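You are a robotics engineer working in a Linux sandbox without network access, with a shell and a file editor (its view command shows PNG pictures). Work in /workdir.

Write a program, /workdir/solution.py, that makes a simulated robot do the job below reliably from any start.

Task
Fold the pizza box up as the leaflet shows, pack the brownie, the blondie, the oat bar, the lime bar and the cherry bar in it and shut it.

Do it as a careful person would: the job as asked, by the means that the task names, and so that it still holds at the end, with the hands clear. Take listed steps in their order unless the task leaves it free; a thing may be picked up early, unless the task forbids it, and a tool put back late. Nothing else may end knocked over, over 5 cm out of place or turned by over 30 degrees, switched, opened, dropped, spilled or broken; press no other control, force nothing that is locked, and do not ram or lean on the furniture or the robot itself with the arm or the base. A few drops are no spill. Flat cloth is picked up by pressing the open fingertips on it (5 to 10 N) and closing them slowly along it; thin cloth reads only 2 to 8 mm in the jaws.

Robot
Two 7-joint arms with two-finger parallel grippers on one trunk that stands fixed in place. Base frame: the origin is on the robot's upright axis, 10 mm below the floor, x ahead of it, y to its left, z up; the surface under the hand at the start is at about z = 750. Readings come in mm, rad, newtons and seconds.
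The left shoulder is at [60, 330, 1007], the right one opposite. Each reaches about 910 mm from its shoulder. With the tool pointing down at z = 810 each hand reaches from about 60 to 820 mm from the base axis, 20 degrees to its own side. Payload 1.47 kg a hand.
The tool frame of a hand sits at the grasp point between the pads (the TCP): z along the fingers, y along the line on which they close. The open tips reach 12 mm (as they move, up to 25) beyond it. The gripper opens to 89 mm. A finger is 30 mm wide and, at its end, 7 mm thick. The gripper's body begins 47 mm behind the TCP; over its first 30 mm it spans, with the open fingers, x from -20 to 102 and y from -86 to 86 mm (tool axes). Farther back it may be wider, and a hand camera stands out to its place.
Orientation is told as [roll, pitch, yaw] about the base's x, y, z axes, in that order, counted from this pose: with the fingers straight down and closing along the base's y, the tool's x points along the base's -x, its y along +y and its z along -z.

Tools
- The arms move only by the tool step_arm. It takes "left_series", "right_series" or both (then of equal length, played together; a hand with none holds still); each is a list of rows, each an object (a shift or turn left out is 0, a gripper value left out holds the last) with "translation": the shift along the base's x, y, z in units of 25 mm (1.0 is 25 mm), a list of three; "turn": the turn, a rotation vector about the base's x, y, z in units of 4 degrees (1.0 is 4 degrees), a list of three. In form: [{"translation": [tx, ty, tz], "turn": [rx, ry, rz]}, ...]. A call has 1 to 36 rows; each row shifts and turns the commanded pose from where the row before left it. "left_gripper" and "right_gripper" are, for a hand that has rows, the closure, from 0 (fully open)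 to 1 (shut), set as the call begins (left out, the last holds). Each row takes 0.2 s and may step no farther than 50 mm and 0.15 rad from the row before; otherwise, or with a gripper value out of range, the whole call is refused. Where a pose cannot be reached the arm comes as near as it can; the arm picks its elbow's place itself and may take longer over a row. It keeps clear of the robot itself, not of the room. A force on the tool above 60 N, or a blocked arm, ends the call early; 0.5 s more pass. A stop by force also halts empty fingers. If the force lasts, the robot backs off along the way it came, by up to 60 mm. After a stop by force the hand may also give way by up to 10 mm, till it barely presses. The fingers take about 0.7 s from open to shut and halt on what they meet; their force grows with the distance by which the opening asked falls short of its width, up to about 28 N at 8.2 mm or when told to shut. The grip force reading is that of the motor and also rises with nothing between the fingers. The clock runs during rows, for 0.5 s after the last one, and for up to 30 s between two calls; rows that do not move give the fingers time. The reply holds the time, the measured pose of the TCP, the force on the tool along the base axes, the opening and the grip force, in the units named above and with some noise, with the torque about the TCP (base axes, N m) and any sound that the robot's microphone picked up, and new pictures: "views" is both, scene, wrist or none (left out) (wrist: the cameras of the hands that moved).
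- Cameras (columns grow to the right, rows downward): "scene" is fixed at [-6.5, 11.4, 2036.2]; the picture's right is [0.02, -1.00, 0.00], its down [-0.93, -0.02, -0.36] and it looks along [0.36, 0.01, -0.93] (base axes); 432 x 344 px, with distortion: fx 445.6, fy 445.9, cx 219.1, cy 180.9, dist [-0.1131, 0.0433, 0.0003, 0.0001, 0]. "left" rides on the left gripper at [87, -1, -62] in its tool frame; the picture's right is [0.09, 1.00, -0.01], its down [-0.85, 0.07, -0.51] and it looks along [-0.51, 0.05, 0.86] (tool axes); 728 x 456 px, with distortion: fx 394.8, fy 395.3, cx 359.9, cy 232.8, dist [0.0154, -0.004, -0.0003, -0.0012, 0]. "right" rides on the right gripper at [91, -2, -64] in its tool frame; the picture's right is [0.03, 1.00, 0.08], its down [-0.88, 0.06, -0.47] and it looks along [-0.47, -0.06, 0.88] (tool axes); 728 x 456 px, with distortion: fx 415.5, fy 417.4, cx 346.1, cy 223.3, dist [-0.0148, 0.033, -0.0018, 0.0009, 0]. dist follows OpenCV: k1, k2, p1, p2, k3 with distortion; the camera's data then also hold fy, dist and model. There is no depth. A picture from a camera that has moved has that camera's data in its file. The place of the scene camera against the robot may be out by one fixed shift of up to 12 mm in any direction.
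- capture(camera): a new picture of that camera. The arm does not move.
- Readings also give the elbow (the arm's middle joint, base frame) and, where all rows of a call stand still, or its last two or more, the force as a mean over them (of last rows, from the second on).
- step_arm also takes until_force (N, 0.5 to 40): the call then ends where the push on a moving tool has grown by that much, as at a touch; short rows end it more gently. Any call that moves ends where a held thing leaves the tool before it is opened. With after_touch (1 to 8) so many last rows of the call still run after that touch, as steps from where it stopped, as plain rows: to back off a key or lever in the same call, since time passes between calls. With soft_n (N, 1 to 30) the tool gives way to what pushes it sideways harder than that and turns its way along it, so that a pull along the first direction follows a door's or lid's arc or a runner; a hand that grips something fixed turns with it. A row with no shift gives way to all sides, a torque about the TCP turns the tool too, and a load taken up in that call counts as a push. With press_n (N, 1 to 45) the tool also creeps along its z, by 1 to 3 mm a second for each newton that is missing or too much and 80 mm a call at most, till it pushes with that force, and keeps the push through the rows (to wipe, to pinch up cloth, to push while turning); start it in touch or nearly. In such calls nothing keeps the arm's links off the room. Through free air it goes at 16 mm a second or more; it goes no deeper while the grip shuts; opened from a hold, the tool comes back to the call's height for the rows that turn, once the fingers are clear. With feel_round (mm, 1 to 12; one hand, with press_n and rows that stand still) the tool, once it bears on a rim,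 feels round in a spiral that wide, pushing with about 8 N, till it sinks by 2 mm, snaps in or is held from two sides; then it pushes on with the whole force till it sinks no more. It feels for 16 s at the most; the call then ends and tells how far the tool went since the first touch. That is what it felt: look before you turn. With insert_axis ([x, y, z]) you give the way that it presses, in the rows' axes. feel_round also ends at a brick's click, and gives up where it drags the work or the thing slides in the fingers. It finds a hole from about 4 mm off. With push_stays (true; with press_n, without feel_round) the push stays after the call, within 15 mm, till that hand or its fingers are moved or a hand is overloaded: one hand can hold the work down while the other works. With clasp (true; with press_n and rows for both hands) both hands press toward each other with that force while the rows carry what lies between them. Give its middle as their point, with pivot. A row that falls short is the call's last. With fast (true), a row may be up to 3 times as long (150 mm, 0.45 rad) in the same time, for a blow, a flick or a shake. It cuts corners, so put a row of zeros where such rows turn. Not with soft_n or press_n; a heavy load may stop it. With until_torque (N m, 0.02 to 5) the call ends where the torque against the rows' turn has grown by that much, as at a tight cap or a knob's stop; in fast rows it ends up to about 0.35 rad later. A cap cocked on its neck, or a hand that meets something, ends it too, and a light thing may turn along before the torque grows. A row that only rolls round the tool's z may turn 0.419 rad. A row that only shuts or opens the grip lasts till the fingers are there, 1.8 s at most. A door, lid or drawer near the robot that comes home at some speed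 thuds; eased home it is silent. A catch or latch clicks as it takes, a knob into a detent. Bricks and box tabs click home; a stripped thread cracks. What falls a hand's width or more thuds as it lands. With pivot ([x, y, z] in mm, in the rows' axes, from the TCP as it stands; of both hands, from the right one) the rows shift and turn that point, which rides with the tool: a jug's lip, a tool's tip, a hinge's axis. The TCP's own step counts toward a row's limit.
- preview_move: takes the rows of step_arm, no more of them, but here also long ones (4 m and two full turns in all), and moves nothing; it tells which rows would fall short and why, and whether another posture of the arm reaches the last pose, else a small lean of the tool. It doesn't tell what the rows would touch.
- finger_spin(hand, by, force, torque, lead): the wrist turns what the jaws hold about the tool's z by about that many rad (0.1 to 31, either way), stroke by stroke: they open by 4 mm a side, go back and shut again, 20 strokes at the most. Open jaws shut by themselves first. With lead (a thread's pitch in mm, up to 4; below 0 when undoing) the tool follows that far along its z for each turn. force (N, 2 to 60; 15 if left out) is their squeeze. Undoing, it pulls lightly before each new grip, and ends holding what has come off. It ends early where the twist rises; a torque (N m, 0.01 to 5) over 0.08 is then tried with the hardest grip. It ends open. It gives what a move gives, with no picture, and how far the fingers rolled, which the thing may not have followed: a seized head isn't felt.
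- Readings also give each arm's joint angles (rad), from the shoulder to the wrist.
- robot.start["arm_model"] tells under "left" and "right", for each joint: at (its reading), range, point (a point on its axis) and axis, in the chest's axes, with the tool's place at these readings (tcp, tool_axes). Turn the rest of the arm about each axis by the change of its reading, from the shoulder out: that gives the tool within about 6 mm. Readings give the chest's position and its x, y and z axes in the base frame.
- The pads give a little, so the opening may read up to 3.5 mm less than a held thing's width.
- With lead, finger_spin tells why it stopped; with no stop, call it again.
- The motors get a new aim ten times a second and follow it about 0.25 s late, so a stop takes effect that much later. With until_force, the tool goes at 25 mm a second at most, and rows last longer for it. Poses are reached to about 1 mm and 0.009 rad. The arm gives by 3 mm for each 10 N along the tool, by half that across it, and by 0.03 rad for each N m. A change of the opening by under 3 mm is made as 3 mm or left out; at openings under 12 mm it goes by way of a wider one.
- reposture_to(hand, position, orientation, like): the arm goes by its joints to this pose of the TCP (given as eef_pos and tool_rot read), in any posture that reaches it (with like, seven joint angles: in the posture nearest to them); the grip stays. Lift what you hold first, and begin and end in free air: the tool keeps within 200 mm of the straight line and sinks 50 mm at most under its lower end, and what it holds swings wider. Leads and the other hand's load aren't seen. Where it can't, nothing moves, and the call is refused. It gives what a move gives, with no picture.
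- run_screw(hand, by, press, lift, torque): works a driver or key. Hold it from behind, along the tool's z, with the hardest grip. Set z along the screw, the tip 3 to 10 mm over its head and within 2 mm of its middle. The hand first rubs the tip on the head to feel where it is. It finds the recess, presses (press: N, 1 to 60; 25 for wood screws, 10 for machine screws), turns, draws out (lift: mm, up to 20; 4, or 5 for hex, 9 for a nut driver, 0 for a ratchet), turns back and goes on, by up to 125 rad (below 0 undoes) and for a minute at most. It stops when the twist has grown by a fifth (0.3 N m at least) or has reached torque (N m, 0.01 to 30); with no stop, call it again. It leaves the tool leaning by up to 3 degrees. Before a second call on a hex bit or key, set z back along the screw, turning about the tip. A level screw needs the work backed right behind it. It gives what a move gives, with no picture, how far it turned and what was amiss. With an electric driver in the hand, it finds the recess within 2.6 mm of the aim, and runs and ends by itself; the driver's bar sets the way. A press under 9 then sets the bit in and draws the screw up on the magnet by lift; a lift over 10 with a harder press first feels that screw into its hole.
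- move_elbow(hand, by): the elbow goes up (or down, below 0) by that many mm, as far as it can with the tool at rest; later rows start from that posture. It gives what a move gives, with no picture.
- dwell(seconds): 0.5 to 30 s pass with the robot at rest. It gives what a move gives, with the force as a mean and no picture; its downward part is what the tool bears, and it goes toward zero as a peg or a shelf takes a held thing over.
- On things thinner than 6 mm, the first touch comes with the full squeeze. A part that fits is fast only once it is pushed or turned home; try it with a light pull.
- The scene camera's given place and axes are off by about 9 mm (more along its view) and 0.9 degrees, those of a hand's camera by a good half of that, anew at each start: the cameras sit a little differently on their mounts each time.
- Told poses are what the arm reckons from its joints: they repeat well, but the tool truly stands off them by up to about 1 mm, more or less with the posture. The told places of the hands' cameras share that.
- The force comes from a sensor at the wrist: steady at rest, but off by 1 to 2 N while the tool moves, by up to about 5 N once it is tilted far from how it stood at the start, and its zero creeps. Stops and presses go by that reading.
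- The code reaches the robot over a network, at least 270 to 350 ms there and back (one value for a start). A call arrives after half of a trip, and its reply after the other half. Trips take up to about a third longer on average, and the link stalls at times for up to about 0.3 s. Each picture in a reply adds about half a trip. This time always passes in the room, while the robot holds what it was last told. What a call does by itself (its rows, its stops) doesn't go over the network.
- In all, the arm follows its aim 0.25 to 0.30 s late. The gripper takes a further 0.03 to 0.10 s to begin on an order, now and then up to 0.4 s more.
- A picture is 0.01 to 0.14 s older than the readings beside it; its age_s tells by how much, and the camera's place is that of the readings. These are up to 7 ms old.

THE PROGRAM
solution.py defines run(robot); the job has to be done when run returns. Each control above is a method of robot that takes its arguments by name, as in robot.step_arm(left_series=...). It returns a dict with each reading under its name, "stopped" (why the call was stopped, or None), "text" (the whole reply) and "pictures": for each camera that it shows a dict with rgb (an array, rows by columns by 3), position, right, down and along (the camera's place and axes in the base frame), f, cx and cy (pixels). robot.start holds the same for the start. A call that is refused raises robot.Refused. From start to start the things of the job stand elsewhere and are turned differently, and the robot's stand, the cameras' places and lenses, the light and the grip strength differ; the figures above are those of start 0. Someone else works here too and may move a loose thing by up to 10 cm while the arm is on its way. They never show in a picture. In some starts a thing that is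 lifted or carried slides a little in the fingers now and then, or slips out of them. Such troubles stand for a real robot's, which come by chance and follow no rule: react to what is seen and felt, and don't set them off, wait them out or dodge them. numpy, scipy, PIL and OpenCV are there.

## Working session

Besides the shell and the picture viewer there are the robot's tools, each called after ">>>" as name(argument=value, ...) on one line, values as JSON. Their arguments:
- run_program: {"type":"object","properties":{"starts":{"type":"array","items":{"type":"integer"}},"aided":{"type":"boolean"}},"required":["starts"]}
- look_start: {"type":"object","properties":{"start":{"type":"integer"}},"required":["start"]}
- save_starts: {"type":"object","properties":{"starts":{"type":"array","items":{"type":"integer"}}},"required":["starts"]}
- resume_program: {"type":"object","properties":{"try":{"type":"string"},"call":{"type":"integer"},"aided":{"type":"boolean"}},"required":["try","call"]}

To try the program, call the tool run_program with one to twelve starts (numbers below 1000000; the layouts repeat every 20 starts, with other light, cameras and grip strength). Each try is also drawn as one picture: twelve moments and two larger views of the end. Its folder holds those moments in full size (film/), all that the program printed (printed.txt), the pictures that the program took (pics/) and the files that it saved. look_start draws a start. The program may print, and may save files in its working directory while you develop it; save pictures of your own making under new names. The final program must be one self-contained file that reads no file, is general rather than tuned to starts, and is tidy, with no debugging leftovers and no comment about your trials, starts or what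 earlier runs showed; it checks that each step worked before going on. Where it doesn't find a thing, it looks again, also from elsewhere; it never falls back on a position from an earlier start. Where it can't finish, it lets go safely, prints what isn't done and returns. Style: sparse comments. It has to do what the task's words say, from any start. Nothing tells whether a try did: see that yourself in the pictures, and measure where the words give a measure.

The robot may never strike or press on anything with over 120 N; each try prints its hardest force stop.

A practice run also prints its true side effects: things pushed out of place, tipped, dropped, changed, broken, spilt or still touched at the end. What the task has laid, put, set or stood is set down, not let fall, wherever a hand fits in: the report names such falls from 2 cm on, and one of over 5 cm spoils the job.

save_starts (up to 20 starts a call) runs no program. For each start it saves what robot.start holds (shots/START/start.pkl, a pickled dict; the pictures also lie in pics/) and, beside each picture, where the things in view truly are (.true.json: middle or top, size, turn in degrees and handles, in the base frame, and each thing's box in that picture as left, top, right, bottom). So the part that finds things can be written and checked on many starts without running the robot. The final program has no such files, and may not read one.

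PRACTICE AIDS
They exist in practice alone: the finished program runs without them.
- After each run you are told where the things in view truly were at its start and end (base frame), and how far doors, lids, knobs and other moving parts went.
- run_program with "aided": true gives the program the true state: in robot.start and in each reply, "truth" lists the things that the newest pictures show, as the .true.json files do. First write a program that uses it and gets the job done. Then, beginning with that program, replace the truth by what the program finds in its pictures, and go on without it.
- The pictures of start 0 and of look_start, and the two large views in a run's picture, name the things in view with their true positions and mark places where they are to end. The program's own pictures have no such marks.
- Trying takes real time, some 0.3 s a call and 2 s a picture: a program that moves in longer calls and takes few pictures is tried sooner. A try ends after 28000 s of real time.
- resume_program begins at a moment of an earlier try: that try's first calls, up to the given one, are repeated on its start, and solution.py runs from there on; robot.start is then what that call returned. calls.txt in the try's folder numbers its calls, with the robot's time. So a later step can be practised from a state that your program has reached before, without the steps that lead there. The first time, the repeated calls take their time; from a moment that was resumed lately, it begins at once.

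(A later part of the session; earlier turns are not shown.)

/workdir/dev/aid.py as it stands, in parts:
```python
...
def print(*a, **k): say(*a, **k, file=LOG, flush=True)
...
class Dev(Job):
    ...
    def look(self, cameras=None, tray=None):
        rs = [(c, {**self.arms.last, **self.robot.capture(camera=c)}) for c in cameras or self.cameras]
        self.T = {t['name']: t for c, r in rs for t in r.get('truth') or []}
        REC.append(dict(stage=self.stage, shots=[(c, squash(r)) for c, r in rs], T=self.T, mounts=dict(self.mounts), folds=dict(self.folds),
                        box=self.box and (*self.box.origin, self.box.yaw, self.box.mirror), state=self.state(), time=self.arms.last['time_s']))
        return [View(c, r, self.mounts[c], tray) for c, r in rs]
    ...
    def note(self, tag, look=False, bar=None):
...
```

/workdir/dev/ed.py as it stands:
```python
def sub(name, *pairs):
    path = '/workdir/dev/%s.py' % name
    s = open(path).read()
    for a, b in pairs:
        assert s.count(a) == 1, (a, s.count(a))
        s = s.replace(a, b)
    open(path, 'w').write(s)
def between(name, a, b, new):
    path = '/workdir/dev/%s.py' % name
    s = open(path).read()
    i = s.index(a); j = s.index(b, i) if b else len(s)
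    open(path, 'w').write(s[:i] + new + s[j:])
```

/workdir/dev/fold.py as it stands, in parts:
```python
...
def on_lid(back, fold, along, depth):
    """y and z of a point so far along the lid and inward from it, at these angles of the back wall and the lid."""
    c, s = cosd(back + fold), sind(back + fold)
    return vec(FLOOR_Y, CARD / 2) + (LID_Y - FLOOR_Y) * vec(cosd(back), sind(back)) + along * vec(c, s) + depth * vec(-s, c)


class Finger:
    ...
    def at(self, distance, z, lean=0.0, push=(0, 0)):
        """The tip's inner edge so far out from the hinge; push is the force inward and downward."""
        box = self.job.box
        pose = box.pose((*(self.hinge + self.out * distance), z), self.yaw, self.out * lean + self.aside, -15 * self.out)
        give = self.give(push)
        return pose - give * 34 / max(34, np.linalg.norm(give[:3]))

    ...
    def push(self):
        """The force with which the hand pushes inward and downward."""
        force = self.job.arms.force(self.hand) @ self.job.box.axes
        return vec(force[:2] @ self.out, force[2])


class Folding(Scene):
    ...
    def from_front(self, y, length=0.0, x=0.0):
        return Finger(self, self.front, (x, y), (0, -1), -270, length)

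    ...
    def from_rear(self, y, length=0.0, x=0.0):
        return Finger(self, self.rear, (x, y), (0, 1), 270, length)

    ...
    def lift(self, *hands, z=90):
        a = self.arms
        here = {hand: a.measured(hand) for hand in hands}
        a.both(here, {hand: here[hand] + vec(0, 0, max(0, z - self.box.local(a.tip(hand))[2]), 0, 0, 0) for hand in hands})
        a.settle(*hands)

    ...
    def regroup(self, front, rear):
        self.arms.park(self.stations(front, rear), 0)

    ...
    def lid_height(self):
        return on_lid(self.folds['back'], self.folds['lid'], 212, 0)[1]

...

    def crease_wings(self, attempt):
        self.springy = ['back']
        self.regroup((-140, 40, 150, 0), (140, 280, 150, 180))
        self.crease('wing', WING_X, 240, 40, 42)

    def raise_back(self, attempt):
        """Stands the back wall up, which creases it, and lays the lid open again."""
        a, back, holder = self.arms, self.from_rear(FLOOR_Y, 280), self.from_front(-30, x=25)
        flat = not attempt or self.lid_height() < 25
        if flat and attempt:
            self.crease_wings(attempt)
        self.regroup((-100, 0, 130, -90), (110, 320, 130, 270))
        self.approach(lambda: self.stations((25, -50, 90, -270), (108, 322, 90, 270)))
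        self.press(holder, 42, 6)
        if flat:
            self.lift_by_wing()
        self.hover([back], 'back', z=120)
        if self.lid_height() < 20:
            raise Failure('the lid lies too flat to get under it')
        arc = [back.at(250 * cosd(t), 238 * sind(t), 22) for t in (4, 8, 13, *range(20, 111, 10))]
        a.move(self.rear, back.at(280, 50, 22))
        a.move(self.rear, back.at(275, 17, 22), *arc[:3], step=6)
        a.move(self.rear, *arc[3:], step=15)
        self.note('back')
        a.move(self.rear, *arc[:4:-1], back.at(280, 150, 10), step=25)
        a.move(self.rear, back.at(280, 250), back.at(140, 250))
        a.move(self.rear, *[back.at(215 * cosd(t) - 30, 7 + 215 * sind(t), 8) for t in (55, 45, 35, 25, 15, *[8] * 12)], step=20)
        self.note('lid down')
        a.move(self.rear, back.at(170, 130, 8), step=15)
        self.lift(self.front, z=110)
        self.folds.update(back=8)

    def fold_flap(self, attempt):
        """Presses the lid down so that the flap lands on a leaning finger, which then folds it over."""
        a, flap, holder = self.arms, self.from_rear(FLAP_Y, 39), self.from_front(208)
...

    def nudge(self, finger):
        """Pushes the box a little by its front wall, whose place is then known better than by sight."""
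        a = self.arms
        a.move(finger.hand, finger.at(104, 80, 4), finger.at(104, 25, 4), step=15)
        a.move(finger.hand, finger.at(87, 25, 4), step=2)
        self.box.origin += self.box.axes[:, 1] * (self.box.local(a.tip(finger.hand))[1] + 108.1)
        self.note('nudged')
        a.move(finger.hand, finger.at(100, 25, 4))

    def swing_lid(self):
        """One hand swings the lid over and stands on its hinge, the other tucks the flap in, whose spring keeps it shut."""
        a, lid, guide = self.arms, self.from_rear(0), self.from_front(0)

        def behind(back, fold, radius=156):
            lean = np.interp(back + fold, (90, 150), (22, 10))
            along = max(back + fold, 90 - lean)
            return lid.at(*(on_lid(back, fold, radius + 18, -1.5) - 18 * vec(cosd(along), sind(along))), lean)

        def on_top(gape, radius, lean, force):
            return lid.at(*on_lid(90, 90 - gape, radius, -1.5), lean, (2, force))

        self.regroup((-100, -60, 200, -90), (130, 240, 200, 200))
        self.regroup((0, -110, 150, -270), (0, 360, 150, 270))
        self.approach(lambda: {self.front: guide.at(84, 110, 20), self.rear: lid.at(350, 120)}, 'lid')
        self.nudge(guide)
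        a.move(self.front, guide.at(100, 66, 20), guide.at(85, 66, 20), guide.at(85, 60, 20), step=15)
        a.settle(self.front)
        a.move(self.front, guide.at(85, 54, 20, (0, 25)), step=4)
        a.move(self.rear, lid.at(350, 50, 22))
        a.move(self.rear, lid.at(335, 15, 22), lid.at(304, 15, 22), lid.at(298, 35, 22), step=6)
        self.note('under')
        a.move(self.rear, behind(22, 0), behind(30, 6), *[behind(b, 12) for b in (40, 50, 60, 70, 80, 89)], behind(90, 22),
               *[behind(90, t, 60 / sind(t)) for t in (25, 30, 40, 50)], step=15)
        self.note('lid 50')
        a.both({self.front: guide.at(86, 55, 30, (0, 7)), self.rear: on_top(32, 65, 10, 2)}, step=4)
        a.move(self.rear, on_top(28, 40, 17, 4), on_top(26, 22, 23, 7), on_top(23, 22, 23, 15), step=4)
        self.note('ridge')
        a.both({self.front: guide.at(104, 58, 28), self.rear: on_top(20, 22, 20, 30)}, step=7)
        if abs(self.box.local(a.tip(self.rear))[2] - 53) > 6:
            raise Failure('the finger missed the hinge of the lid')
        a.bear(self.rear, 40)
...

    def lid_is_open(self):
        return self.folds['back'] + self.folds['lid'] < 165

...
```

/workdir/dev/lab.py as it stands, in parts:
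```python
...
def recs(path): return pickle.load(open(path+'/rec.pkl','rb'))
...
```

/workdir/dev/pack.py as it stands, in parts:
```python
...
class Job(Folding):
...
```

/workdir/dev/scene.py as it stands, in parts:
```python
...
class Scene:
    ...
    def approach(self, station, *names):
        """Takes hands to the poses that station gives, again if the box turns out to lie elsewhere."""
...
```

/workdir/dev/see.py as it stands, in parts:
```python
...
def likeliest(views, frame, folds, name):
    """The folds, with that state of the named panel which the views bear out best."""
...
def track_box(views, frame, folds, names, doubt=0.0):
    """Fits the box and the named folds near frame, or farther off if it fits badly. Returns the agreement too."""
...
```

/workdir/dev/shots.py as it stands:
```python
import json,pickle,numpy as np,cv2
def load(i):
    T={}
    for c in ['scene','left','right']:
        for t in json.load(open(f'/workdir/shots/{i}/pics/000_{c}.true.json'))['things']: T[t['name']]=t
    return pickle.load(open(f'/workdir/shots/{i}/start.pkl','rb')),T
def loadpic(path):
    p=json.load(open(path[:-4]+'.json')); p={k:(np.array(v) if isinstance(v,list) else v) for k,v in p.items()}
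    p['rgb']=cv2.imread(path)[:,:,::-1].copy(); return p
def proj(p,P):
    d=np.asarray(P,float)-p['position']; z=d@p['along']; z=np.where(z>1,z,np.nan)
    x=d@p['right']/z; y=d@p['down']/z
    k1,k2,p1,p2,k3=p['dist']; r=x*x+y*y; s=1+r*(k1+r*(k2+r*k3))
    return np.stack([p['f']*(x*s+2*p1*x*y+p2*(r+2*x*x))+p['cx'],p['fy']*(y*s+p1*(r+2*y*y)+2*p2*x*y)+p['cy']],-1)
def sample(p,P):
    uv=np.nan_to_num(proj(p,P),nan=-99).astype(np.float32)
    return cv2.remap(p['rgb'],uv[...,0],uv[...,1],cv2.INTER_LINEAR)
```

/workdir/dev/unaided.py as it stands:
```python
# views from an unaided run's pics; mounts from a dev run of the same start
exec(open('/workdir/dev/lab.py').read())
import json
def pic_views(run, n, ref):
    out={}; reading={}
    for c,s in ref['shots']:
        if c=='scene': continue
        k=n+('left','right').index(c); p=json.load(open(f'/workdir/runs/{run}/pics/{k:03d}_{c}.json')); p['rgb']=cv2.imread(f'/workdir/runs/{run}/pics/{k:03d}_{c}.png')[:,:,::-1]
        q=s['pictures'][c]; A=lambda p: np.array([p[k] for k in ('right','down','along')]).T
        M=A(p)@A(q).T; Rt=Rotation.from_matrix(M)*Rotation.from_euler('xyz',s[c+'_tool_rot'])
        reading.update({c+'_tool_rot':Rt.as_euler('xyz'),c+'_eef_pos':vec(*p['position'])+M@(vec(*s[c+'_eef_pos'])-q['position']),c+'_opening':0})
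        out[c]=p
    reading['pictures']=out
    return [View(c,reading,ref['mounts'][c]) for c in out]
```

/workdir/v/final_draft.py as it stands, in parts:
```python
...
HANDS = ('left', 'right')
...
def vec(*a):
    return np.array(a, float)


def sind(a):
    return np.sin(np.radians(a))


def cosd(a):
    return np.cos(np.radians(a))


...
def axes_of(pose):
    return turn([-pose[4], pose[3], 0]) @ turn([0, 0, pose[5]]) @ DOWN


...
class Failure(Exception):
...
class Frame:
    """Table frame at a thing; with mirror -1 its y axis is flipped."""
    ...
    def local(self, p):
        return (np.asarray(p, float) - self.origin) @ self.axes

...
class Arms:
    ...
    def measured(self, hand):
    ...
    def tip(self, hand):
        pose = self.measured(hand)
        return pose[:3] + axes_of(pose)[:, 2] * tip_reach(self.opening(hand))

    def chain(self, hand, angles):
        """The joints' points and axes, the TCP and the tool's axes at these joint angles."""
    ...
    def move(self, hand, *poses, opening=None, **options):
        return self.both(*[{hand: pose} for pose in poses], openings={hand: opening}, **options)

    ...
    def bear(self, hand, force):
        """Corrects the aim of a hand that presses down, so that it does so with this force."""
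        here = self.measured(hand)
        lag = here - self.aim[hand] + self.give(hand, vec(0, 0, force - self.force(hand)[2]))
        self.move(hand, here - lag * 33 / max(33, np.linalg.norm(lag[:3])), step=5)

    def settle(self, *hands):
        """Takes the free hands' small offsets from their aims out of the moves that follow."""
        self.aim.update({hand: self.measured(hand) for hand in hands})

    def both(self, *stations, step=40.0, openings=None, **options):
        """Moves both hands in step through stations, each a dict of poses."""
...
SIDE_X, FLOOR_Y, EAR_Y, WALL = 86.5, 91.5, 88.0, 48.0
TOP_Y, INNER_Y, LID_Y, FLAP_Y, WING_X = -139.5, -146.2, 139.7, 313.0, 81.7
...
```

View /workdir/v/b.png

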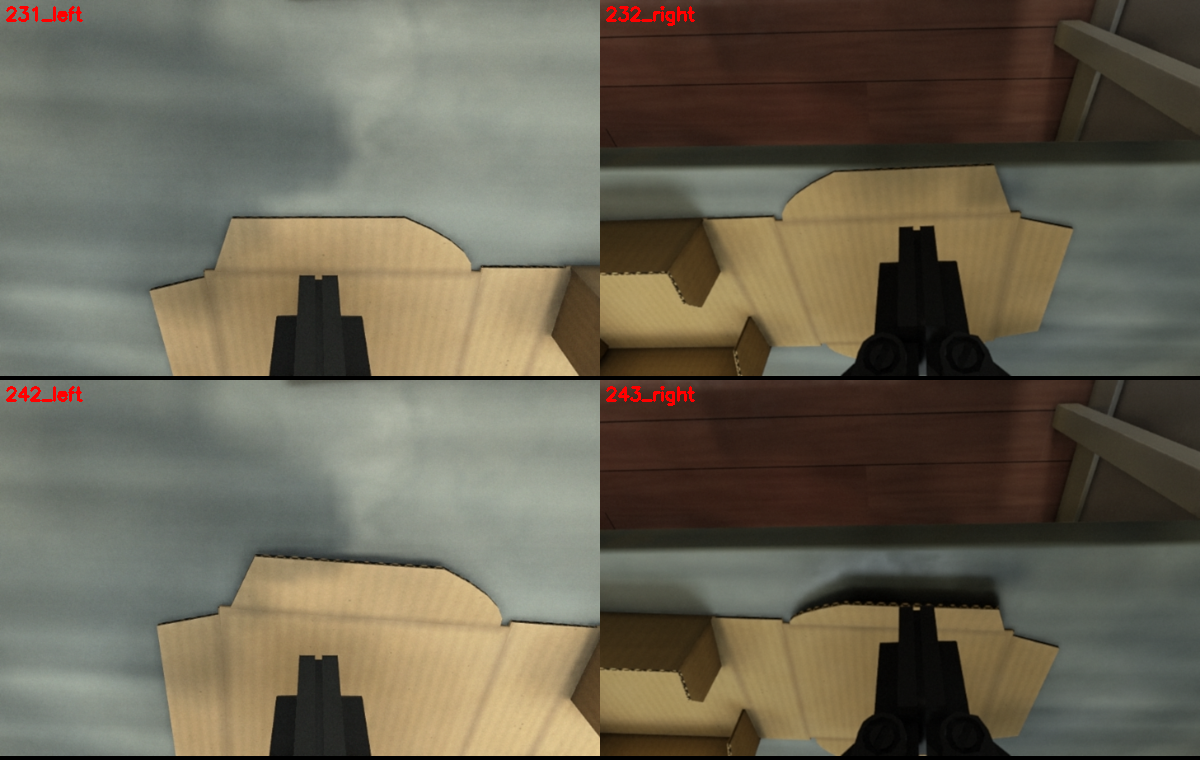

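```bash
cd /workdir && ls runs/113_start101/pics | grep left.png | head -16 | tr '\n' ' '; python3 - <<'EOF'
exec(open('/workdir/dev/unaided.py').read())
R=recs('runs/114_start101')
N=sorted(int(os.path.basename(p)[:3]) for p in glob.glob('runs/113_start101/pics/*_left.png'))
for n in [n for n in N if 55<n<125]:
    r=R[8]; V=pic_views('113_start101',n,r); F=Frame(*r['box'])
    b,f,m=track_box(V,F,r['folds'],('far side','near side'))
    print(n,round(m,2),b.origin,round(b.yaw,1),{k:round(f[k]) for k in ('near side','far side')})
EOF
grep -h "^ *flat" runs/11[24]_start*/log.txt | cut -c1-130 | sed 's/  */ /g' | awk 'NR%4==1||NR%4==2'
```

```text
000_left.png 005_left.png 010_left.png 013_left.png 017_left.png 036_left.png 047_left.png 054_left.png 067_left.png 073_left.png 106_left.png 113_left.png 148_left.png 159_left.png 168_left.png 174_left.png 67 0.79 [ 375.2 -114.8  742.8] 1.2 {'near side': 23, 'far side': 17}
73 0.8 [ 374.9 -114.3  742.8] 1.2 {'near side': 23, 'far side': 17}
106 0.96 [ 376.1 -114.   742.8] 0.7 {'near side': 94, 'far side': 19}
113 0.76 [ 376.1 -113.8  742.8] 1.0 {'near side': 93, 'far side': 18}
 flat [-66.6 0.6 15.9] F[-10 -1 34] [48.2 1.5 4.2] F[-4 3 43] Ls=161 Lfe=-79 Lbe=-79 
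 flat [-52.1 -2. 4. ] F[ 2 -4 45] [68.1 0.7 15.9] F[ 2 4 38] Ls=94 Rs=162 Lfe=-44 Rfe=-79 Lbe=-44 Rbe=-79 
 flat [-65.7 -0.3 11.1] F[-6 1 24] [52. 1.4 4.2] F[ 2 0 40] Ls=161 Lfe=-79 Lbe=-79 
 flat [-52.4 2.5 4.1] F[-5 -2 52] [68.2 -0.1 11.4] F[ 6 -2 27] Ls=94 Rs=161 Lfe=-44 Rfe=-79 Lbe=-44 Rbe=-79 
 flat [-63.5 -0.5 11.6] F[-2 0 26] [52.2 0.9 4.4] F[ 0 0 43] Rs=161 Rfe=-79 Rbe=-79 
 flat [-53.8 0.5 4. ] F[-2 -3 52] [65.7 0.3 11.6] F[ 3 2 33] Ls=162 Rs=94 Lfe=-79 Rfe=-44 Lbe=-79 Rbe=-44 
 flat [-64.8 0.7 12.4] F[-1 2 25] [52. 0.7 4. ] F[ 0 1 42] Ls=161 Lfe=-79 Lbe=-79 
 flat [-53.8 -1.6 4.6] F[ 1 -1 45] [65.7 -0.1 11.2] F[ 1 3 33] Ls=94 Rs=162 Lfe=-44 Rfe=-79 Lbe=-44 Rbe=-79 
 flat [-61.3 2.2 12.2] F[ 2 4 22] [51.9 0.6 4. ] F[ 2 -1 40] Ls=161 Lfe=-78 Lbe=-78 
 flat [-55.5 -0.8 4.4] F[-3 -1 48] [64. 1. 11.8] F[ 1 2 31] Ls=94 Rs=162 Lfe=-43 Rfe=-79 Lbe=-43 Rbe=-79 
 flat [-68.3 0.5 16.6] F[-12 -3 34] [48.1 2.5 4.1] F[-3 3 43] Ls=161 Lfe=-79 Lbe=-79 
 flat [-53.3 -0.8 3.8] F[ 0 -2 45] [68.6 0.3 16.7] F[ 3 3 39] Ls=93 Rs=162 Lfe=-43 Rfe=-79 Lbe=-43 Rbe=-79 
 flat [-64.6 -0.3 11.7] F[-9 -2 36] [48.6 1.9 3.4] F[-4 4 44] Ls=162 Lfe=-79 Lbe=-79 
 flat [-51.9 0. 4.3] F[-3 -9 40] [69.7 -0.1 16.2] F[ 5 2 36] Ls=94 Rs=162 Lfe=-44 Rfe=-79 Lbe=-44 Rbe=-79 
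 flat [-65.6 -0.6 12.1] F[-3 1 24] [48.9 0.7 4.3] F[-3 2 42] Ls=161 Lfe=-79 Lbe=-79 
 flat [-52.9 -1.5 4.3] F[ 3 -1 44] [71. -0.9 16.2] F[ 9 -1 33] Ls=94 Rs=161 Lfe=-44 Rfe=-79 Lbe=-44 Rbe=-79 
 flat [-62.7 1.2 12.4] F[ 1 1 23] [49.6 2.1 4.1] F[-1 1 41] Ls=161 Lfe=-79 Lbe=-79 
 flat [-54.3 -2. 4.3] F[ 1 -2 46] [64.1 1.1 10.8] F[ 0 2 33] Ls=94 Rs=162 Lfe=-44 Rfe=-79 Lbe=-44 Rbe=-79 
```

```bash
cd /workdir && cp dev/fold.py dev/old_fold8.py && python3 - <<'EOF'
import sys; sys.path.insert(0,'dev'); from ed import *
sub('fold',
('''    def crease_wings(self, attempt):''','''    def hoist(self, length):
        """Poses that lift the lid by its end, and stay under it whichever of its two hinges gives first."""
        lid, path = self.from_rear(LID_Y), ((13, 10, 22), (22, 13, 28), (30, 17, 34), (40, 20, 36), (55, 22, 35), (70, 22, 30))
        return [lid.at((length - under) * cosd(t), (length - under) * sind(t), lean) for t, under, lean in path]

    def crease_wings(self, attempt):'''),
('''        arc = [back.at(250 * cosd(t), 238 * sind(t), 22) for t in (4, 8, 13, *range(20, 111, 10))]
        a.move(self.rear, back.at(280, 50, 22))
        a.move(self.rear, back.at(275, 17, 22), *arc[:3], step=6)
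        a.move(self.rear, *arc[3:], step=15)
        self.note('back')
        a.move(self.rear, *arc[:4:-1], back.at(280, 150, 10), step=25)
        a.move(self.rear, back.at(280, 250), back.at(140, 250))
''','''        arc = self.hoist(212) + [back.at(215 * cosd(t), 210 * sind(t), 22) for t in range(70, 111, 10)]
        a.move(self.rear, back.at(280, 50, 22))
        a.move(self.rear, back.at(275, 17, 22), back.at(249, 17, 22), arc[0], step=6)
        a.move(self.rear, *arc[1:], step=15)
        self.note('back')
        a.move(self.rear, *arc[:2:-1], back.at(280, 150, 10), back.at(280, 250), step=25)
        self.folds = likeliest(self.look(), self.box, self.folds, 'back')
        self.note('rest %(back).0f %(lid).0f' % self.folds)
        creased = self.lid_height() > 90
        a.move(self.rear, back.at(140, 250))
'''),
('''        self.lift(self.front, z=110)
        self.folds.update(back=8)
''','''        self.lift(self.front, z=110)
        self.folds.update(back=8, lid=2)
        if not creased:
            raise Failure('the back wall did not rise')
'''))
between('fold','    def nudge(self, finger):','    def lid_is_open','''    def nudge(self, finger):
        """Feels for the front wall, or pushes the box a little by it; its place is then known better than by sight."""
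        a = self.arms
        a.move(finger.hand, finger.at(106, 58, 27), finger.at(102, 28, 27), step=15)
        free = finger.push()[0]
        for y in range(94, 85, -2):
            a.move(finger.hand, finger.at(y, 28, 27), step=3)
            if finger.push()[0] > free + 3:
                break
        self.box.origin += self.box.axes[:, 1] * (self.box.local(a.tip(finger.hand))[1] + 106.6)
        self.note('nudged')
        a.move(finger.hand, finger.at(104, 28, 27))

    def swing_lid(self):
        """One hand swings the lid over and stands on its hinge, the other tucks the flap in, whose spring keeps it shut."""
        a, lid, guide = self.arms, self.from_rear(0), self.from_front(0)

        def behind(back, fold, radius=135):
            return lid.at(*on_lid(back, fold, radius, -1.5), np.interp(back + fold, (90, 150), (22, 10)))

        def on_top(gape, radius, lean, force):
            return lid.at(*on_lid(90, 90 - gape, radius, -1.5), lean, (2, force))

        def rock(*gapes):
            a.move(self.rear, *[on_top(t, 22, t, 0) + shift for t in gapes])

        self.regroup((-100, -60, 200, -90), (130, 240, 200, 200))
        self.regroup((0, -110, 150, -270), (0, 360, 150, 270))
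        self.approach(lambda: {self.front: guide.at(84, 110, 20), self.rear: lid.at(350, 120)}, 'lid')
        self.nudge(guide)
        a.move(self.front, guide.at(100, 66, 20), guide.at(85, 66, 20), guide.at(85, 60, 20), step=15)
        a.settle(self.front)
        a.move(self.front, guide.at(85, 54, 20, (0, 25)), step=4)
        a.move(self.rear, lid.at(350, 50, 22))
        a.move(self.rear, lid.at(335, 15, 22), lid.at(304, 15, 22), self.hoist(173)[0], step=6)
        self.note('under')
        a.move(self.rear, *self.hoist(173)[1:], *[behind(b, 12) for b in (60, 70, 80, 89)], behind(90, 22),
               *[behind(90, t, 60 / sind(t)) for t in (30, 40, 50)], step=15)
        self.note('lid 50')
        a.both({self.front: guide.at(86, 55, 30, (0, 7)), self.rear: on_top(32, 65, 10, 2)}, step=4)
        a.move(self.rear, on_top(28, 40, 17, 4), on_top(26, 22, 23, 7), on_top(23, 22, 23, 15), step=4)
        self.note('ridge')
        a.both({self.front: guide.at(104, 58, 28), self.rear: on_top(20, 22, 20, 30)}, step=7)
        if abs(self.box.local(a.tip(self.rear))[2] - 53) > 6:
            raise Failure('the finger missed the hinge of the lid')
        a.bear(self.rear, 40)
        self.note('ridge')
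        self.nudge(guide)
        shift = a.aim[self.rear] - on_top(20, 22, 20, 0)
        for deeper in (0, 2.5, 5):
            a.move(self.front, guide.at(122, 58, 12), guide.at(120, 66, -6), step=12)
            a.move(self.front, guide.at(104, 67, -6), guide.at(92, 57, -4, (3, 0)), step=4)
            self.note('half')
            a.move(self.front, guide.at(79 - deeper, 54 + deeper / 2, 2 + 2 * deeper, (4, 0)), step=4)
            self.note('in')
            rock(18, 15, 12, 9, 6)
            self.note('gape 6')
            a.move(self.front, guide.at(100, 62, 2), guide.at(130, 90, 2), step=10)
            self.note('away')
            rock(3, 0, -3, -6)
            if self.box.local(a.tip(self.rear))[2] < 53.5:
                break
            rock(0, 6, 12, 16, 20)
        else:
            raise Failure('the flap does not go in')
        self.robot.dwell(seconds=4)
        self.note('home')
        a.move(self.rear, on_top(-3, 22, -6, 10), on_top(0, 22, -6, 0), lid.at(70, 70), step=3)
        self.note('off')
        self.folds.update(back=88, lid=94)
        self.lift(self.rear, z=250)

''')
EOF
cat dev/ed.py; grep -n "def lid_is_open" -B4 -A2 dev/fold.py; cat dev/t_elbow.py
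```

```text
def sub(name, *pairs):
    path = '/workdir/dev/%s.py' % name
    s = open(path).read()
    for a, b in pairs:
        assert s.count(a) == 1, (a, s.count(a))
        s = s.replace(a, b)
    open(path, 'w').write(s)
def between(name, a, b, new):
    path = '/workdir/dev/%s.py' % name
    s = open(path).read()
    i = s.index(a); j = s.index(b, i) if b else len(s)
    open(path, 'w').write(s[:i] + new + s[j:])
547-        self.note('off')
548-        self.folds.update(back=88, lid=94)
549-        self.lift(self.rear, z=250)
550-
551:    def lid_is_open(self):
552-        return self.folds['back'] + self.folds['lid'] < 165
553-
exec(open('/workdir/dev/lab.py').read())
np.set_printoptions(precision=2)
class R: pass
def sim(a,q,p0,p1,w,W=np.ones(7)):
    n=int(max(np.linalg.norm((p1-p0)[:3])/15,np.linalg.norm((p1-p0)[3:])/5))+1
    for pose in np.linspace(p0,p1,n+1)[1:].tolist()+[p1]:
        pose=np.array(pose)
        pts,ax,tcp,tool=a.chain('left',q)
        J=np.hstack([np.cross(ax,tcp-pts),ax]).T
        e=np.r_[pose[:3]-tcp,Rotation.from_matrix(axes_of(pose)@tool.T).as_rotvec()]
        q=q+W*(np.linalg.pinv(J*W)@e)
    return q,a.chain('left',q)[0][3]
for s,pairs in ((12,[(0,1),(1,2),(2,3),(27,28),(31,32),(41,42),(42,43),(45,46),(46,47)]),(2,[(0,1),(1,2),(2,3)])):
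    Rr=recs(f'/workdir/runs/102_start{s}'); rb=R(); rb.start=load(s)[0]; a=Arms(rb)
    for i,j in pairs:
        a.last=Rr[i]['shots'][0][1]; p0=a.measured('left'); q0=np.array(a.last['left_joint angles'])
        a.last=Rr[j]['shots'][0][1]; p1=a.measured('left'); q1=np.array(a.last['left_joint angles'])
        q,e=sim(a,q0,p0,p1,1)
        print(s,i,j,'yaw',int(p0[5]),int(p1[5]),q0[:3],'->',q1[:3],np.int32(a.last['left_elbow']),'model',q[:3],np.int32(e), np.int32(a.chain('left',q1)[0][3]))
```

```bash
cd /workdir && cat > dev/t_hoist.py <<'EOF'
exec(open('/workdir/dev/lab.py').read())
for f in ('scene','fold','pack'): exec(open(f'/workdir/dev/{f}.py').read())
class Rb: pass
for d in sorted(glob.glob('runs/11[24]_start*')+glob.glob('runs/107_start*')+glob.glob('runs/108_start[45]7')):
    R=recs(d); s=int(d.split('start')[1]); rb=Rb(); rb.start=load(s%20)[0]
    rs=[r for r in R if r['stage']=='raise_back']
    if not rs: continue
    r=rs[-1]; j=Job(rb); j.box=Frame(*r['box']); j.front,j.rear=HANDS[::-j.box.mirror]; a=j.arms; a.last=r['shots'][0][1]; h=j.rear
    back=j.from_rear(FLOOR_Y); path=[back.at(280,50,22),back.at(275,17,22)]+j.hoist(212)
    q=vec(*a.last[h+'_joint angles']); here=a.measured(h); out=[]
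    for p in path:
        for pose in list(np.linspace(here,p,6)[1:])+[p]:
            pts,ax,tcp,tool=a.chain(h,q); q=q+np.r_[pose[:3]-tcp,Rotation.from_matrix(axes_of(pose)@tool.T).as_rotvec()]@np.linalg.pinv(np.hstack([np.cross(ax,tcp-pts),ax]))
        here=p; pts=a.chain(h,q)[0]; out.append('%d/%d'%(pts[3,1],pts[5,1]))
    print(d[5:],np.int32(j.box.origin[:2]),*out)
EOF
python3 dev/t_hoist.py
```

```text
107_start1 [ 371 -115] 345/337 333/323 340/305 348/317 354/324 359/314 362/283 357/234
107_start12 [385  42] -342/-399 -338/-389 -337/-367 -340/-380 -342/-389 -343/-379 -343/-345 -341/-294
107_start13 [407 -59] 339/383 338/373 333/351 335/363 337/372 335/361 332/327 329/276
107_start16 [404 -29] 340/410 339/402 334/378 337/391 339/400 338/390 335/356 333/304
107_start32 [377  38] -344/-402 -339/-391 -339/-370 -343/-384 -345/-392 -347/-383 -348/-349 -347/-299
107_start8 [379 -38] 343/405 339/395 339/373 342/386 344/395 345/384 345/351 344/300
108_start47 [476 -27] 343/415 342/406 335/382 339/395 341/404 339/393 334/358 328/305
108_start57 [482 -67] 332/376 329/367 325/344 330/356 332/364 332/353 329/319 325/269
112_start13 [402 -55] 340/387 335/376 334/354 338/367 340/376 341/366 342/332 340/282
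112_start21 [ 371 -121] 349/332 335/317 343/299 354/311 360/318 366/309 369/277 362/229
112_start32 [375  40] -342/-400 -342/-390 -337/-368 -339/-381 -340/-390 -338/-380 -336/-346 -333/-295
112_start42 [439 -35] 344/399 340/388 339/367 343/379 345/388 346/377 345/344 342/295
112_start5 [391 -46] 341/396 336/386 336/364 340/377 342/386 343/376 343/342 342/291
112_start59 [467 -23] 343/412 340/403 336/380 339/393 341/401 340/391 338/356 334/305
114_start101 [ 375 -112] 349/339 336/325 344/307 353/319 359/326 365/316 368/285 362/236
114_start104 [424 -48] 341/393 336/383 336/361 340/374 342/382 343/372 343/339 341/288
114_start106 [421 -42] 340/397 334/387 334/365 339/378 341/387 343/377 344/343 342/293
```

```bash
cd /workdir && wc -l dev/*.py | tail -40 && diff dev/old_fold8.py dev/fold.py
```

```text
   141 dev/old_scene.py
   130 dev/old_see.py
   130 dev/old_view.py
   198 dev/pack.py
     8 dev/pics.py
     6 dev/rect.py
   133 dev/scene.py
   134 dev/see.py
    17 dev/shots.py
    19 dev/show.py
    58 dev/spot.py
     7 dev/st.py
    16 dev/t_acc.py
     8 dev/t_cal.py
    14 dev/t_cal2.py
    13 dev/t_cal3.py
    18 dev/t_cal4.py
    29 dev/t_cal5.py
    17 dev/t_ear.py
    27 dev/t_edge.py
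    19 dev/t_elbow.py
    18 dev/t_foot.py
    24 dev/t_g2.py
    38 dev/t_gauge.py
    17 dev/t_gl.py
    15 dev/t_grip.py
    15 dev/t_hoist.py
    29 dev/t_hover.py
    18 dev/t_in.py
    25 dev/t_in2.py
    12 dev/t_in3.py
    15 dev/t_in4.py
    12 dev/t_loose.py
    54 dev/t_loose2.py
    12 dev/t_place.py
    36 dev/t_track.py
    12 dev/t_up.py
    14 dev/unaided.py
   141 dev/view.py
  8651 total
401a402,406
>     def hoist(self, length):
>         """Poses that lift the lid by its end, and stay under it whichever of its two hinges gives first."""
>         lid, path = self.from_rear(LID_Y), ((13, 10, 22), (22, 13, 28), (30, 17, 34), (40, 20, 36), (55, 22, 35), (70, 22, 30))
>         return [lid.at((length - under) * cosd(t), (length - under) * sind(t), lean) for t, under, lean in path]
> 
421c426
<         arc = [back.at(250 * cosd(t), 238 * sind(t), 22) for t in (4, 8, 13, *range(20, 111, 10))]
---
>         arc = self.hoist(212) + [back.at(215 * cosd(t), 210 * sind(t), 22) for t in range(70, 111, 10)]
423,424c428,429
<         a.move(self.rear, back.at(275, 17, 22), *arc[:3], step=6)
<         a.move(self.rear, *arc[3:], step=15)
---
>         a.move(self.rear, back.at(275, 17, 22), back.at(249, 17, 22), arc[0], step=6)
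>         a.move(self.rear, *arc[1:], step=15)
426,427c431,435
<         a.move(self.rear, *arc[:4:-1], back.at(280, 150, 10), step=25)
<         a.move(self.rear, back.at(280, 250), back.at(140, 250))
---
>         a.move(self.rear, *arc[:2:-1], back.at(280, 150, 10), back.at(280, 250), step=25)
>         self.folds = likeliest(self.look(), self.box, self.folds, 'back')
>         self.note('rest %(back).0f %(lid).0f' % self.folds)
>         creased = self.lid_height() > 90
>         a.move(self.rear, back.at(140, 250))
432c440,442
<         self.folds.update(back=8)
---
>         self.folds.update(back=8, lid=2)
>         if not creased:
>             raise Failure('the back wall did not rise')
470c480
<         """Pushes the box a little by its front wall, whose place is then known better than by sight."""
---
>         """Feels for the front wall, or pushes the box a little by it; its place is then known better than by sight."""
472,474c482,488
<         a.move(finger.hand, finger.at(104, 80, 4), finger.at(104, 25, 4), step=15)
<         a.move(finger.hand, finger.at(87, 25, 4), step=2)
<         self.box.origin += self.box.axes[:, 1] * (self.box.local(a.tip(finger.hand))[1] + 108.1)
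---
>         a.move(finger.hand, finger.at(106, 58, 27), finger.at(102, 28, 27), step=15)
>         free = finger.push()[0]
>         for y in range(94, 85, -2):
>             a.move(finger.hand, finger.at(y, 28, 27), step=3)
>             if finger.push()[0] > free + 3:
>                 break
>         self.box.origin += self.box.axes[:, 1] * (self.box.local(a.tip(finger.hand))[1] + 106.6)
476c490
<         a.move(finger.hand, finger.at(100, 25, 4))
---
>         a.move(finger.hand, finger.at(104, 28, 27))
482,485c496,497
<         def behind(back, fold, radius=156):
<             lean = np.interp(back + fold, (90, 150), (22, 10))
<             along = max(back + fold, 90 - lean)
<             return lid.at(*(on_lid(back, fold, radius + 18, -1.5) - 18 * vec(cosd(along), sind(along))), lean)
---
>         def behind(back, fold, radius=135):
>             return lid.at(*on_lid(back, fold, radius, -1.5), np.interp(back + fold, (90, 150), (22, 10)))
489a502,504
>         def rock(*gapes):
>             a.move(self.rear, *[on_top(t, 22, t, 0) + shift for t in gapes])
> 
498c513
<         a.move(self.rear, lid.at(335, 15, 22), lid.at(304, 15, 22), lid.at(298, 35, 22), step=6)
---
>         a.move(self.rear, lid.at(335, 15, 22), lid.at(304, 15, 22), self.hoist(173)[0], step=6)
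500,501c515,516
<         a.move(self.rear, behind(22, 0), behind(30, 6), *[behind(b, 12) for b in (40, 50, 60, 70, 80, 89)], behind(90, 22),
<                *[behind(90, t, 60 / sind(t)) for t in (25, 30, 40, 50)], step=15)
---
>         a.move(self.rear, *self.hoist(173)[1:], *[behind(b, 12) for b in (60, 70, 80, 89)], behind(90, 22),
>                *[behind(90, t, 60 / sind(t)) for t in (30, 40, 50)], step=15)
511,515c526
<         a.move(self.front, guide.at(122, 58, 12), guide.at(120, 66, -6), step=12)
<         a.move(self.front, guide.at(104, 67, -6), guide.at(92, 57, -4, (3, 0)), step=4)
<         self.note('half')
<         a.move(self.front, guide.at(79, 55, 2, (4, 0)), step=4)
<         self.note('in')
---
>         self.nudge(guide)
517,521c528,543
<         a.move(self.rear, *[on_top(t, 22, t, 0) + shift for t in (18, 15, 12, 9, 6)])
<         self.note('gape 6')
<         a.move(self.front, guide.at(100, 62, 2), guide.at(130, 90, 2), step=10)
<         self.note('away')
<         a.move(self.rear, *[on_top(t, 22, t, 0) + shift for t in (3, 0, -3, -6)])
---
>         for deeper in (0, 2.5, 5):
>             a.move(self.front, guide.at(122, 58, 12), guide.at(120, 66, -6), step=12)
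>             a.move(self.front, guide.at(104, 67, -6), guide.at(92, 57, -4, (3, 0)), step=4)
>             self.note('half')
>             a.move(self.front, guide.at(79 - deeper, 54 + deeper / 2, 2 + 2 * deeper, (4, 0)), step=4)
>             self.note('in')
>             rock(18, 15, 12, 9, 6)
>             self.note('gape 6')
>             a.move(self.front, guide.at(100, 62, 2), guide.at(130, 90, 2), step=10)
>             self.note('away')
>             rock(3, 0, -3, -6)
>             if self.box.local(a.tip(self.rear))[2] < 53.5:
>                 break
>             rock(0, 6, 12, 16, 20)
>         else:
>             raise Failure('the flap does not go in')
```

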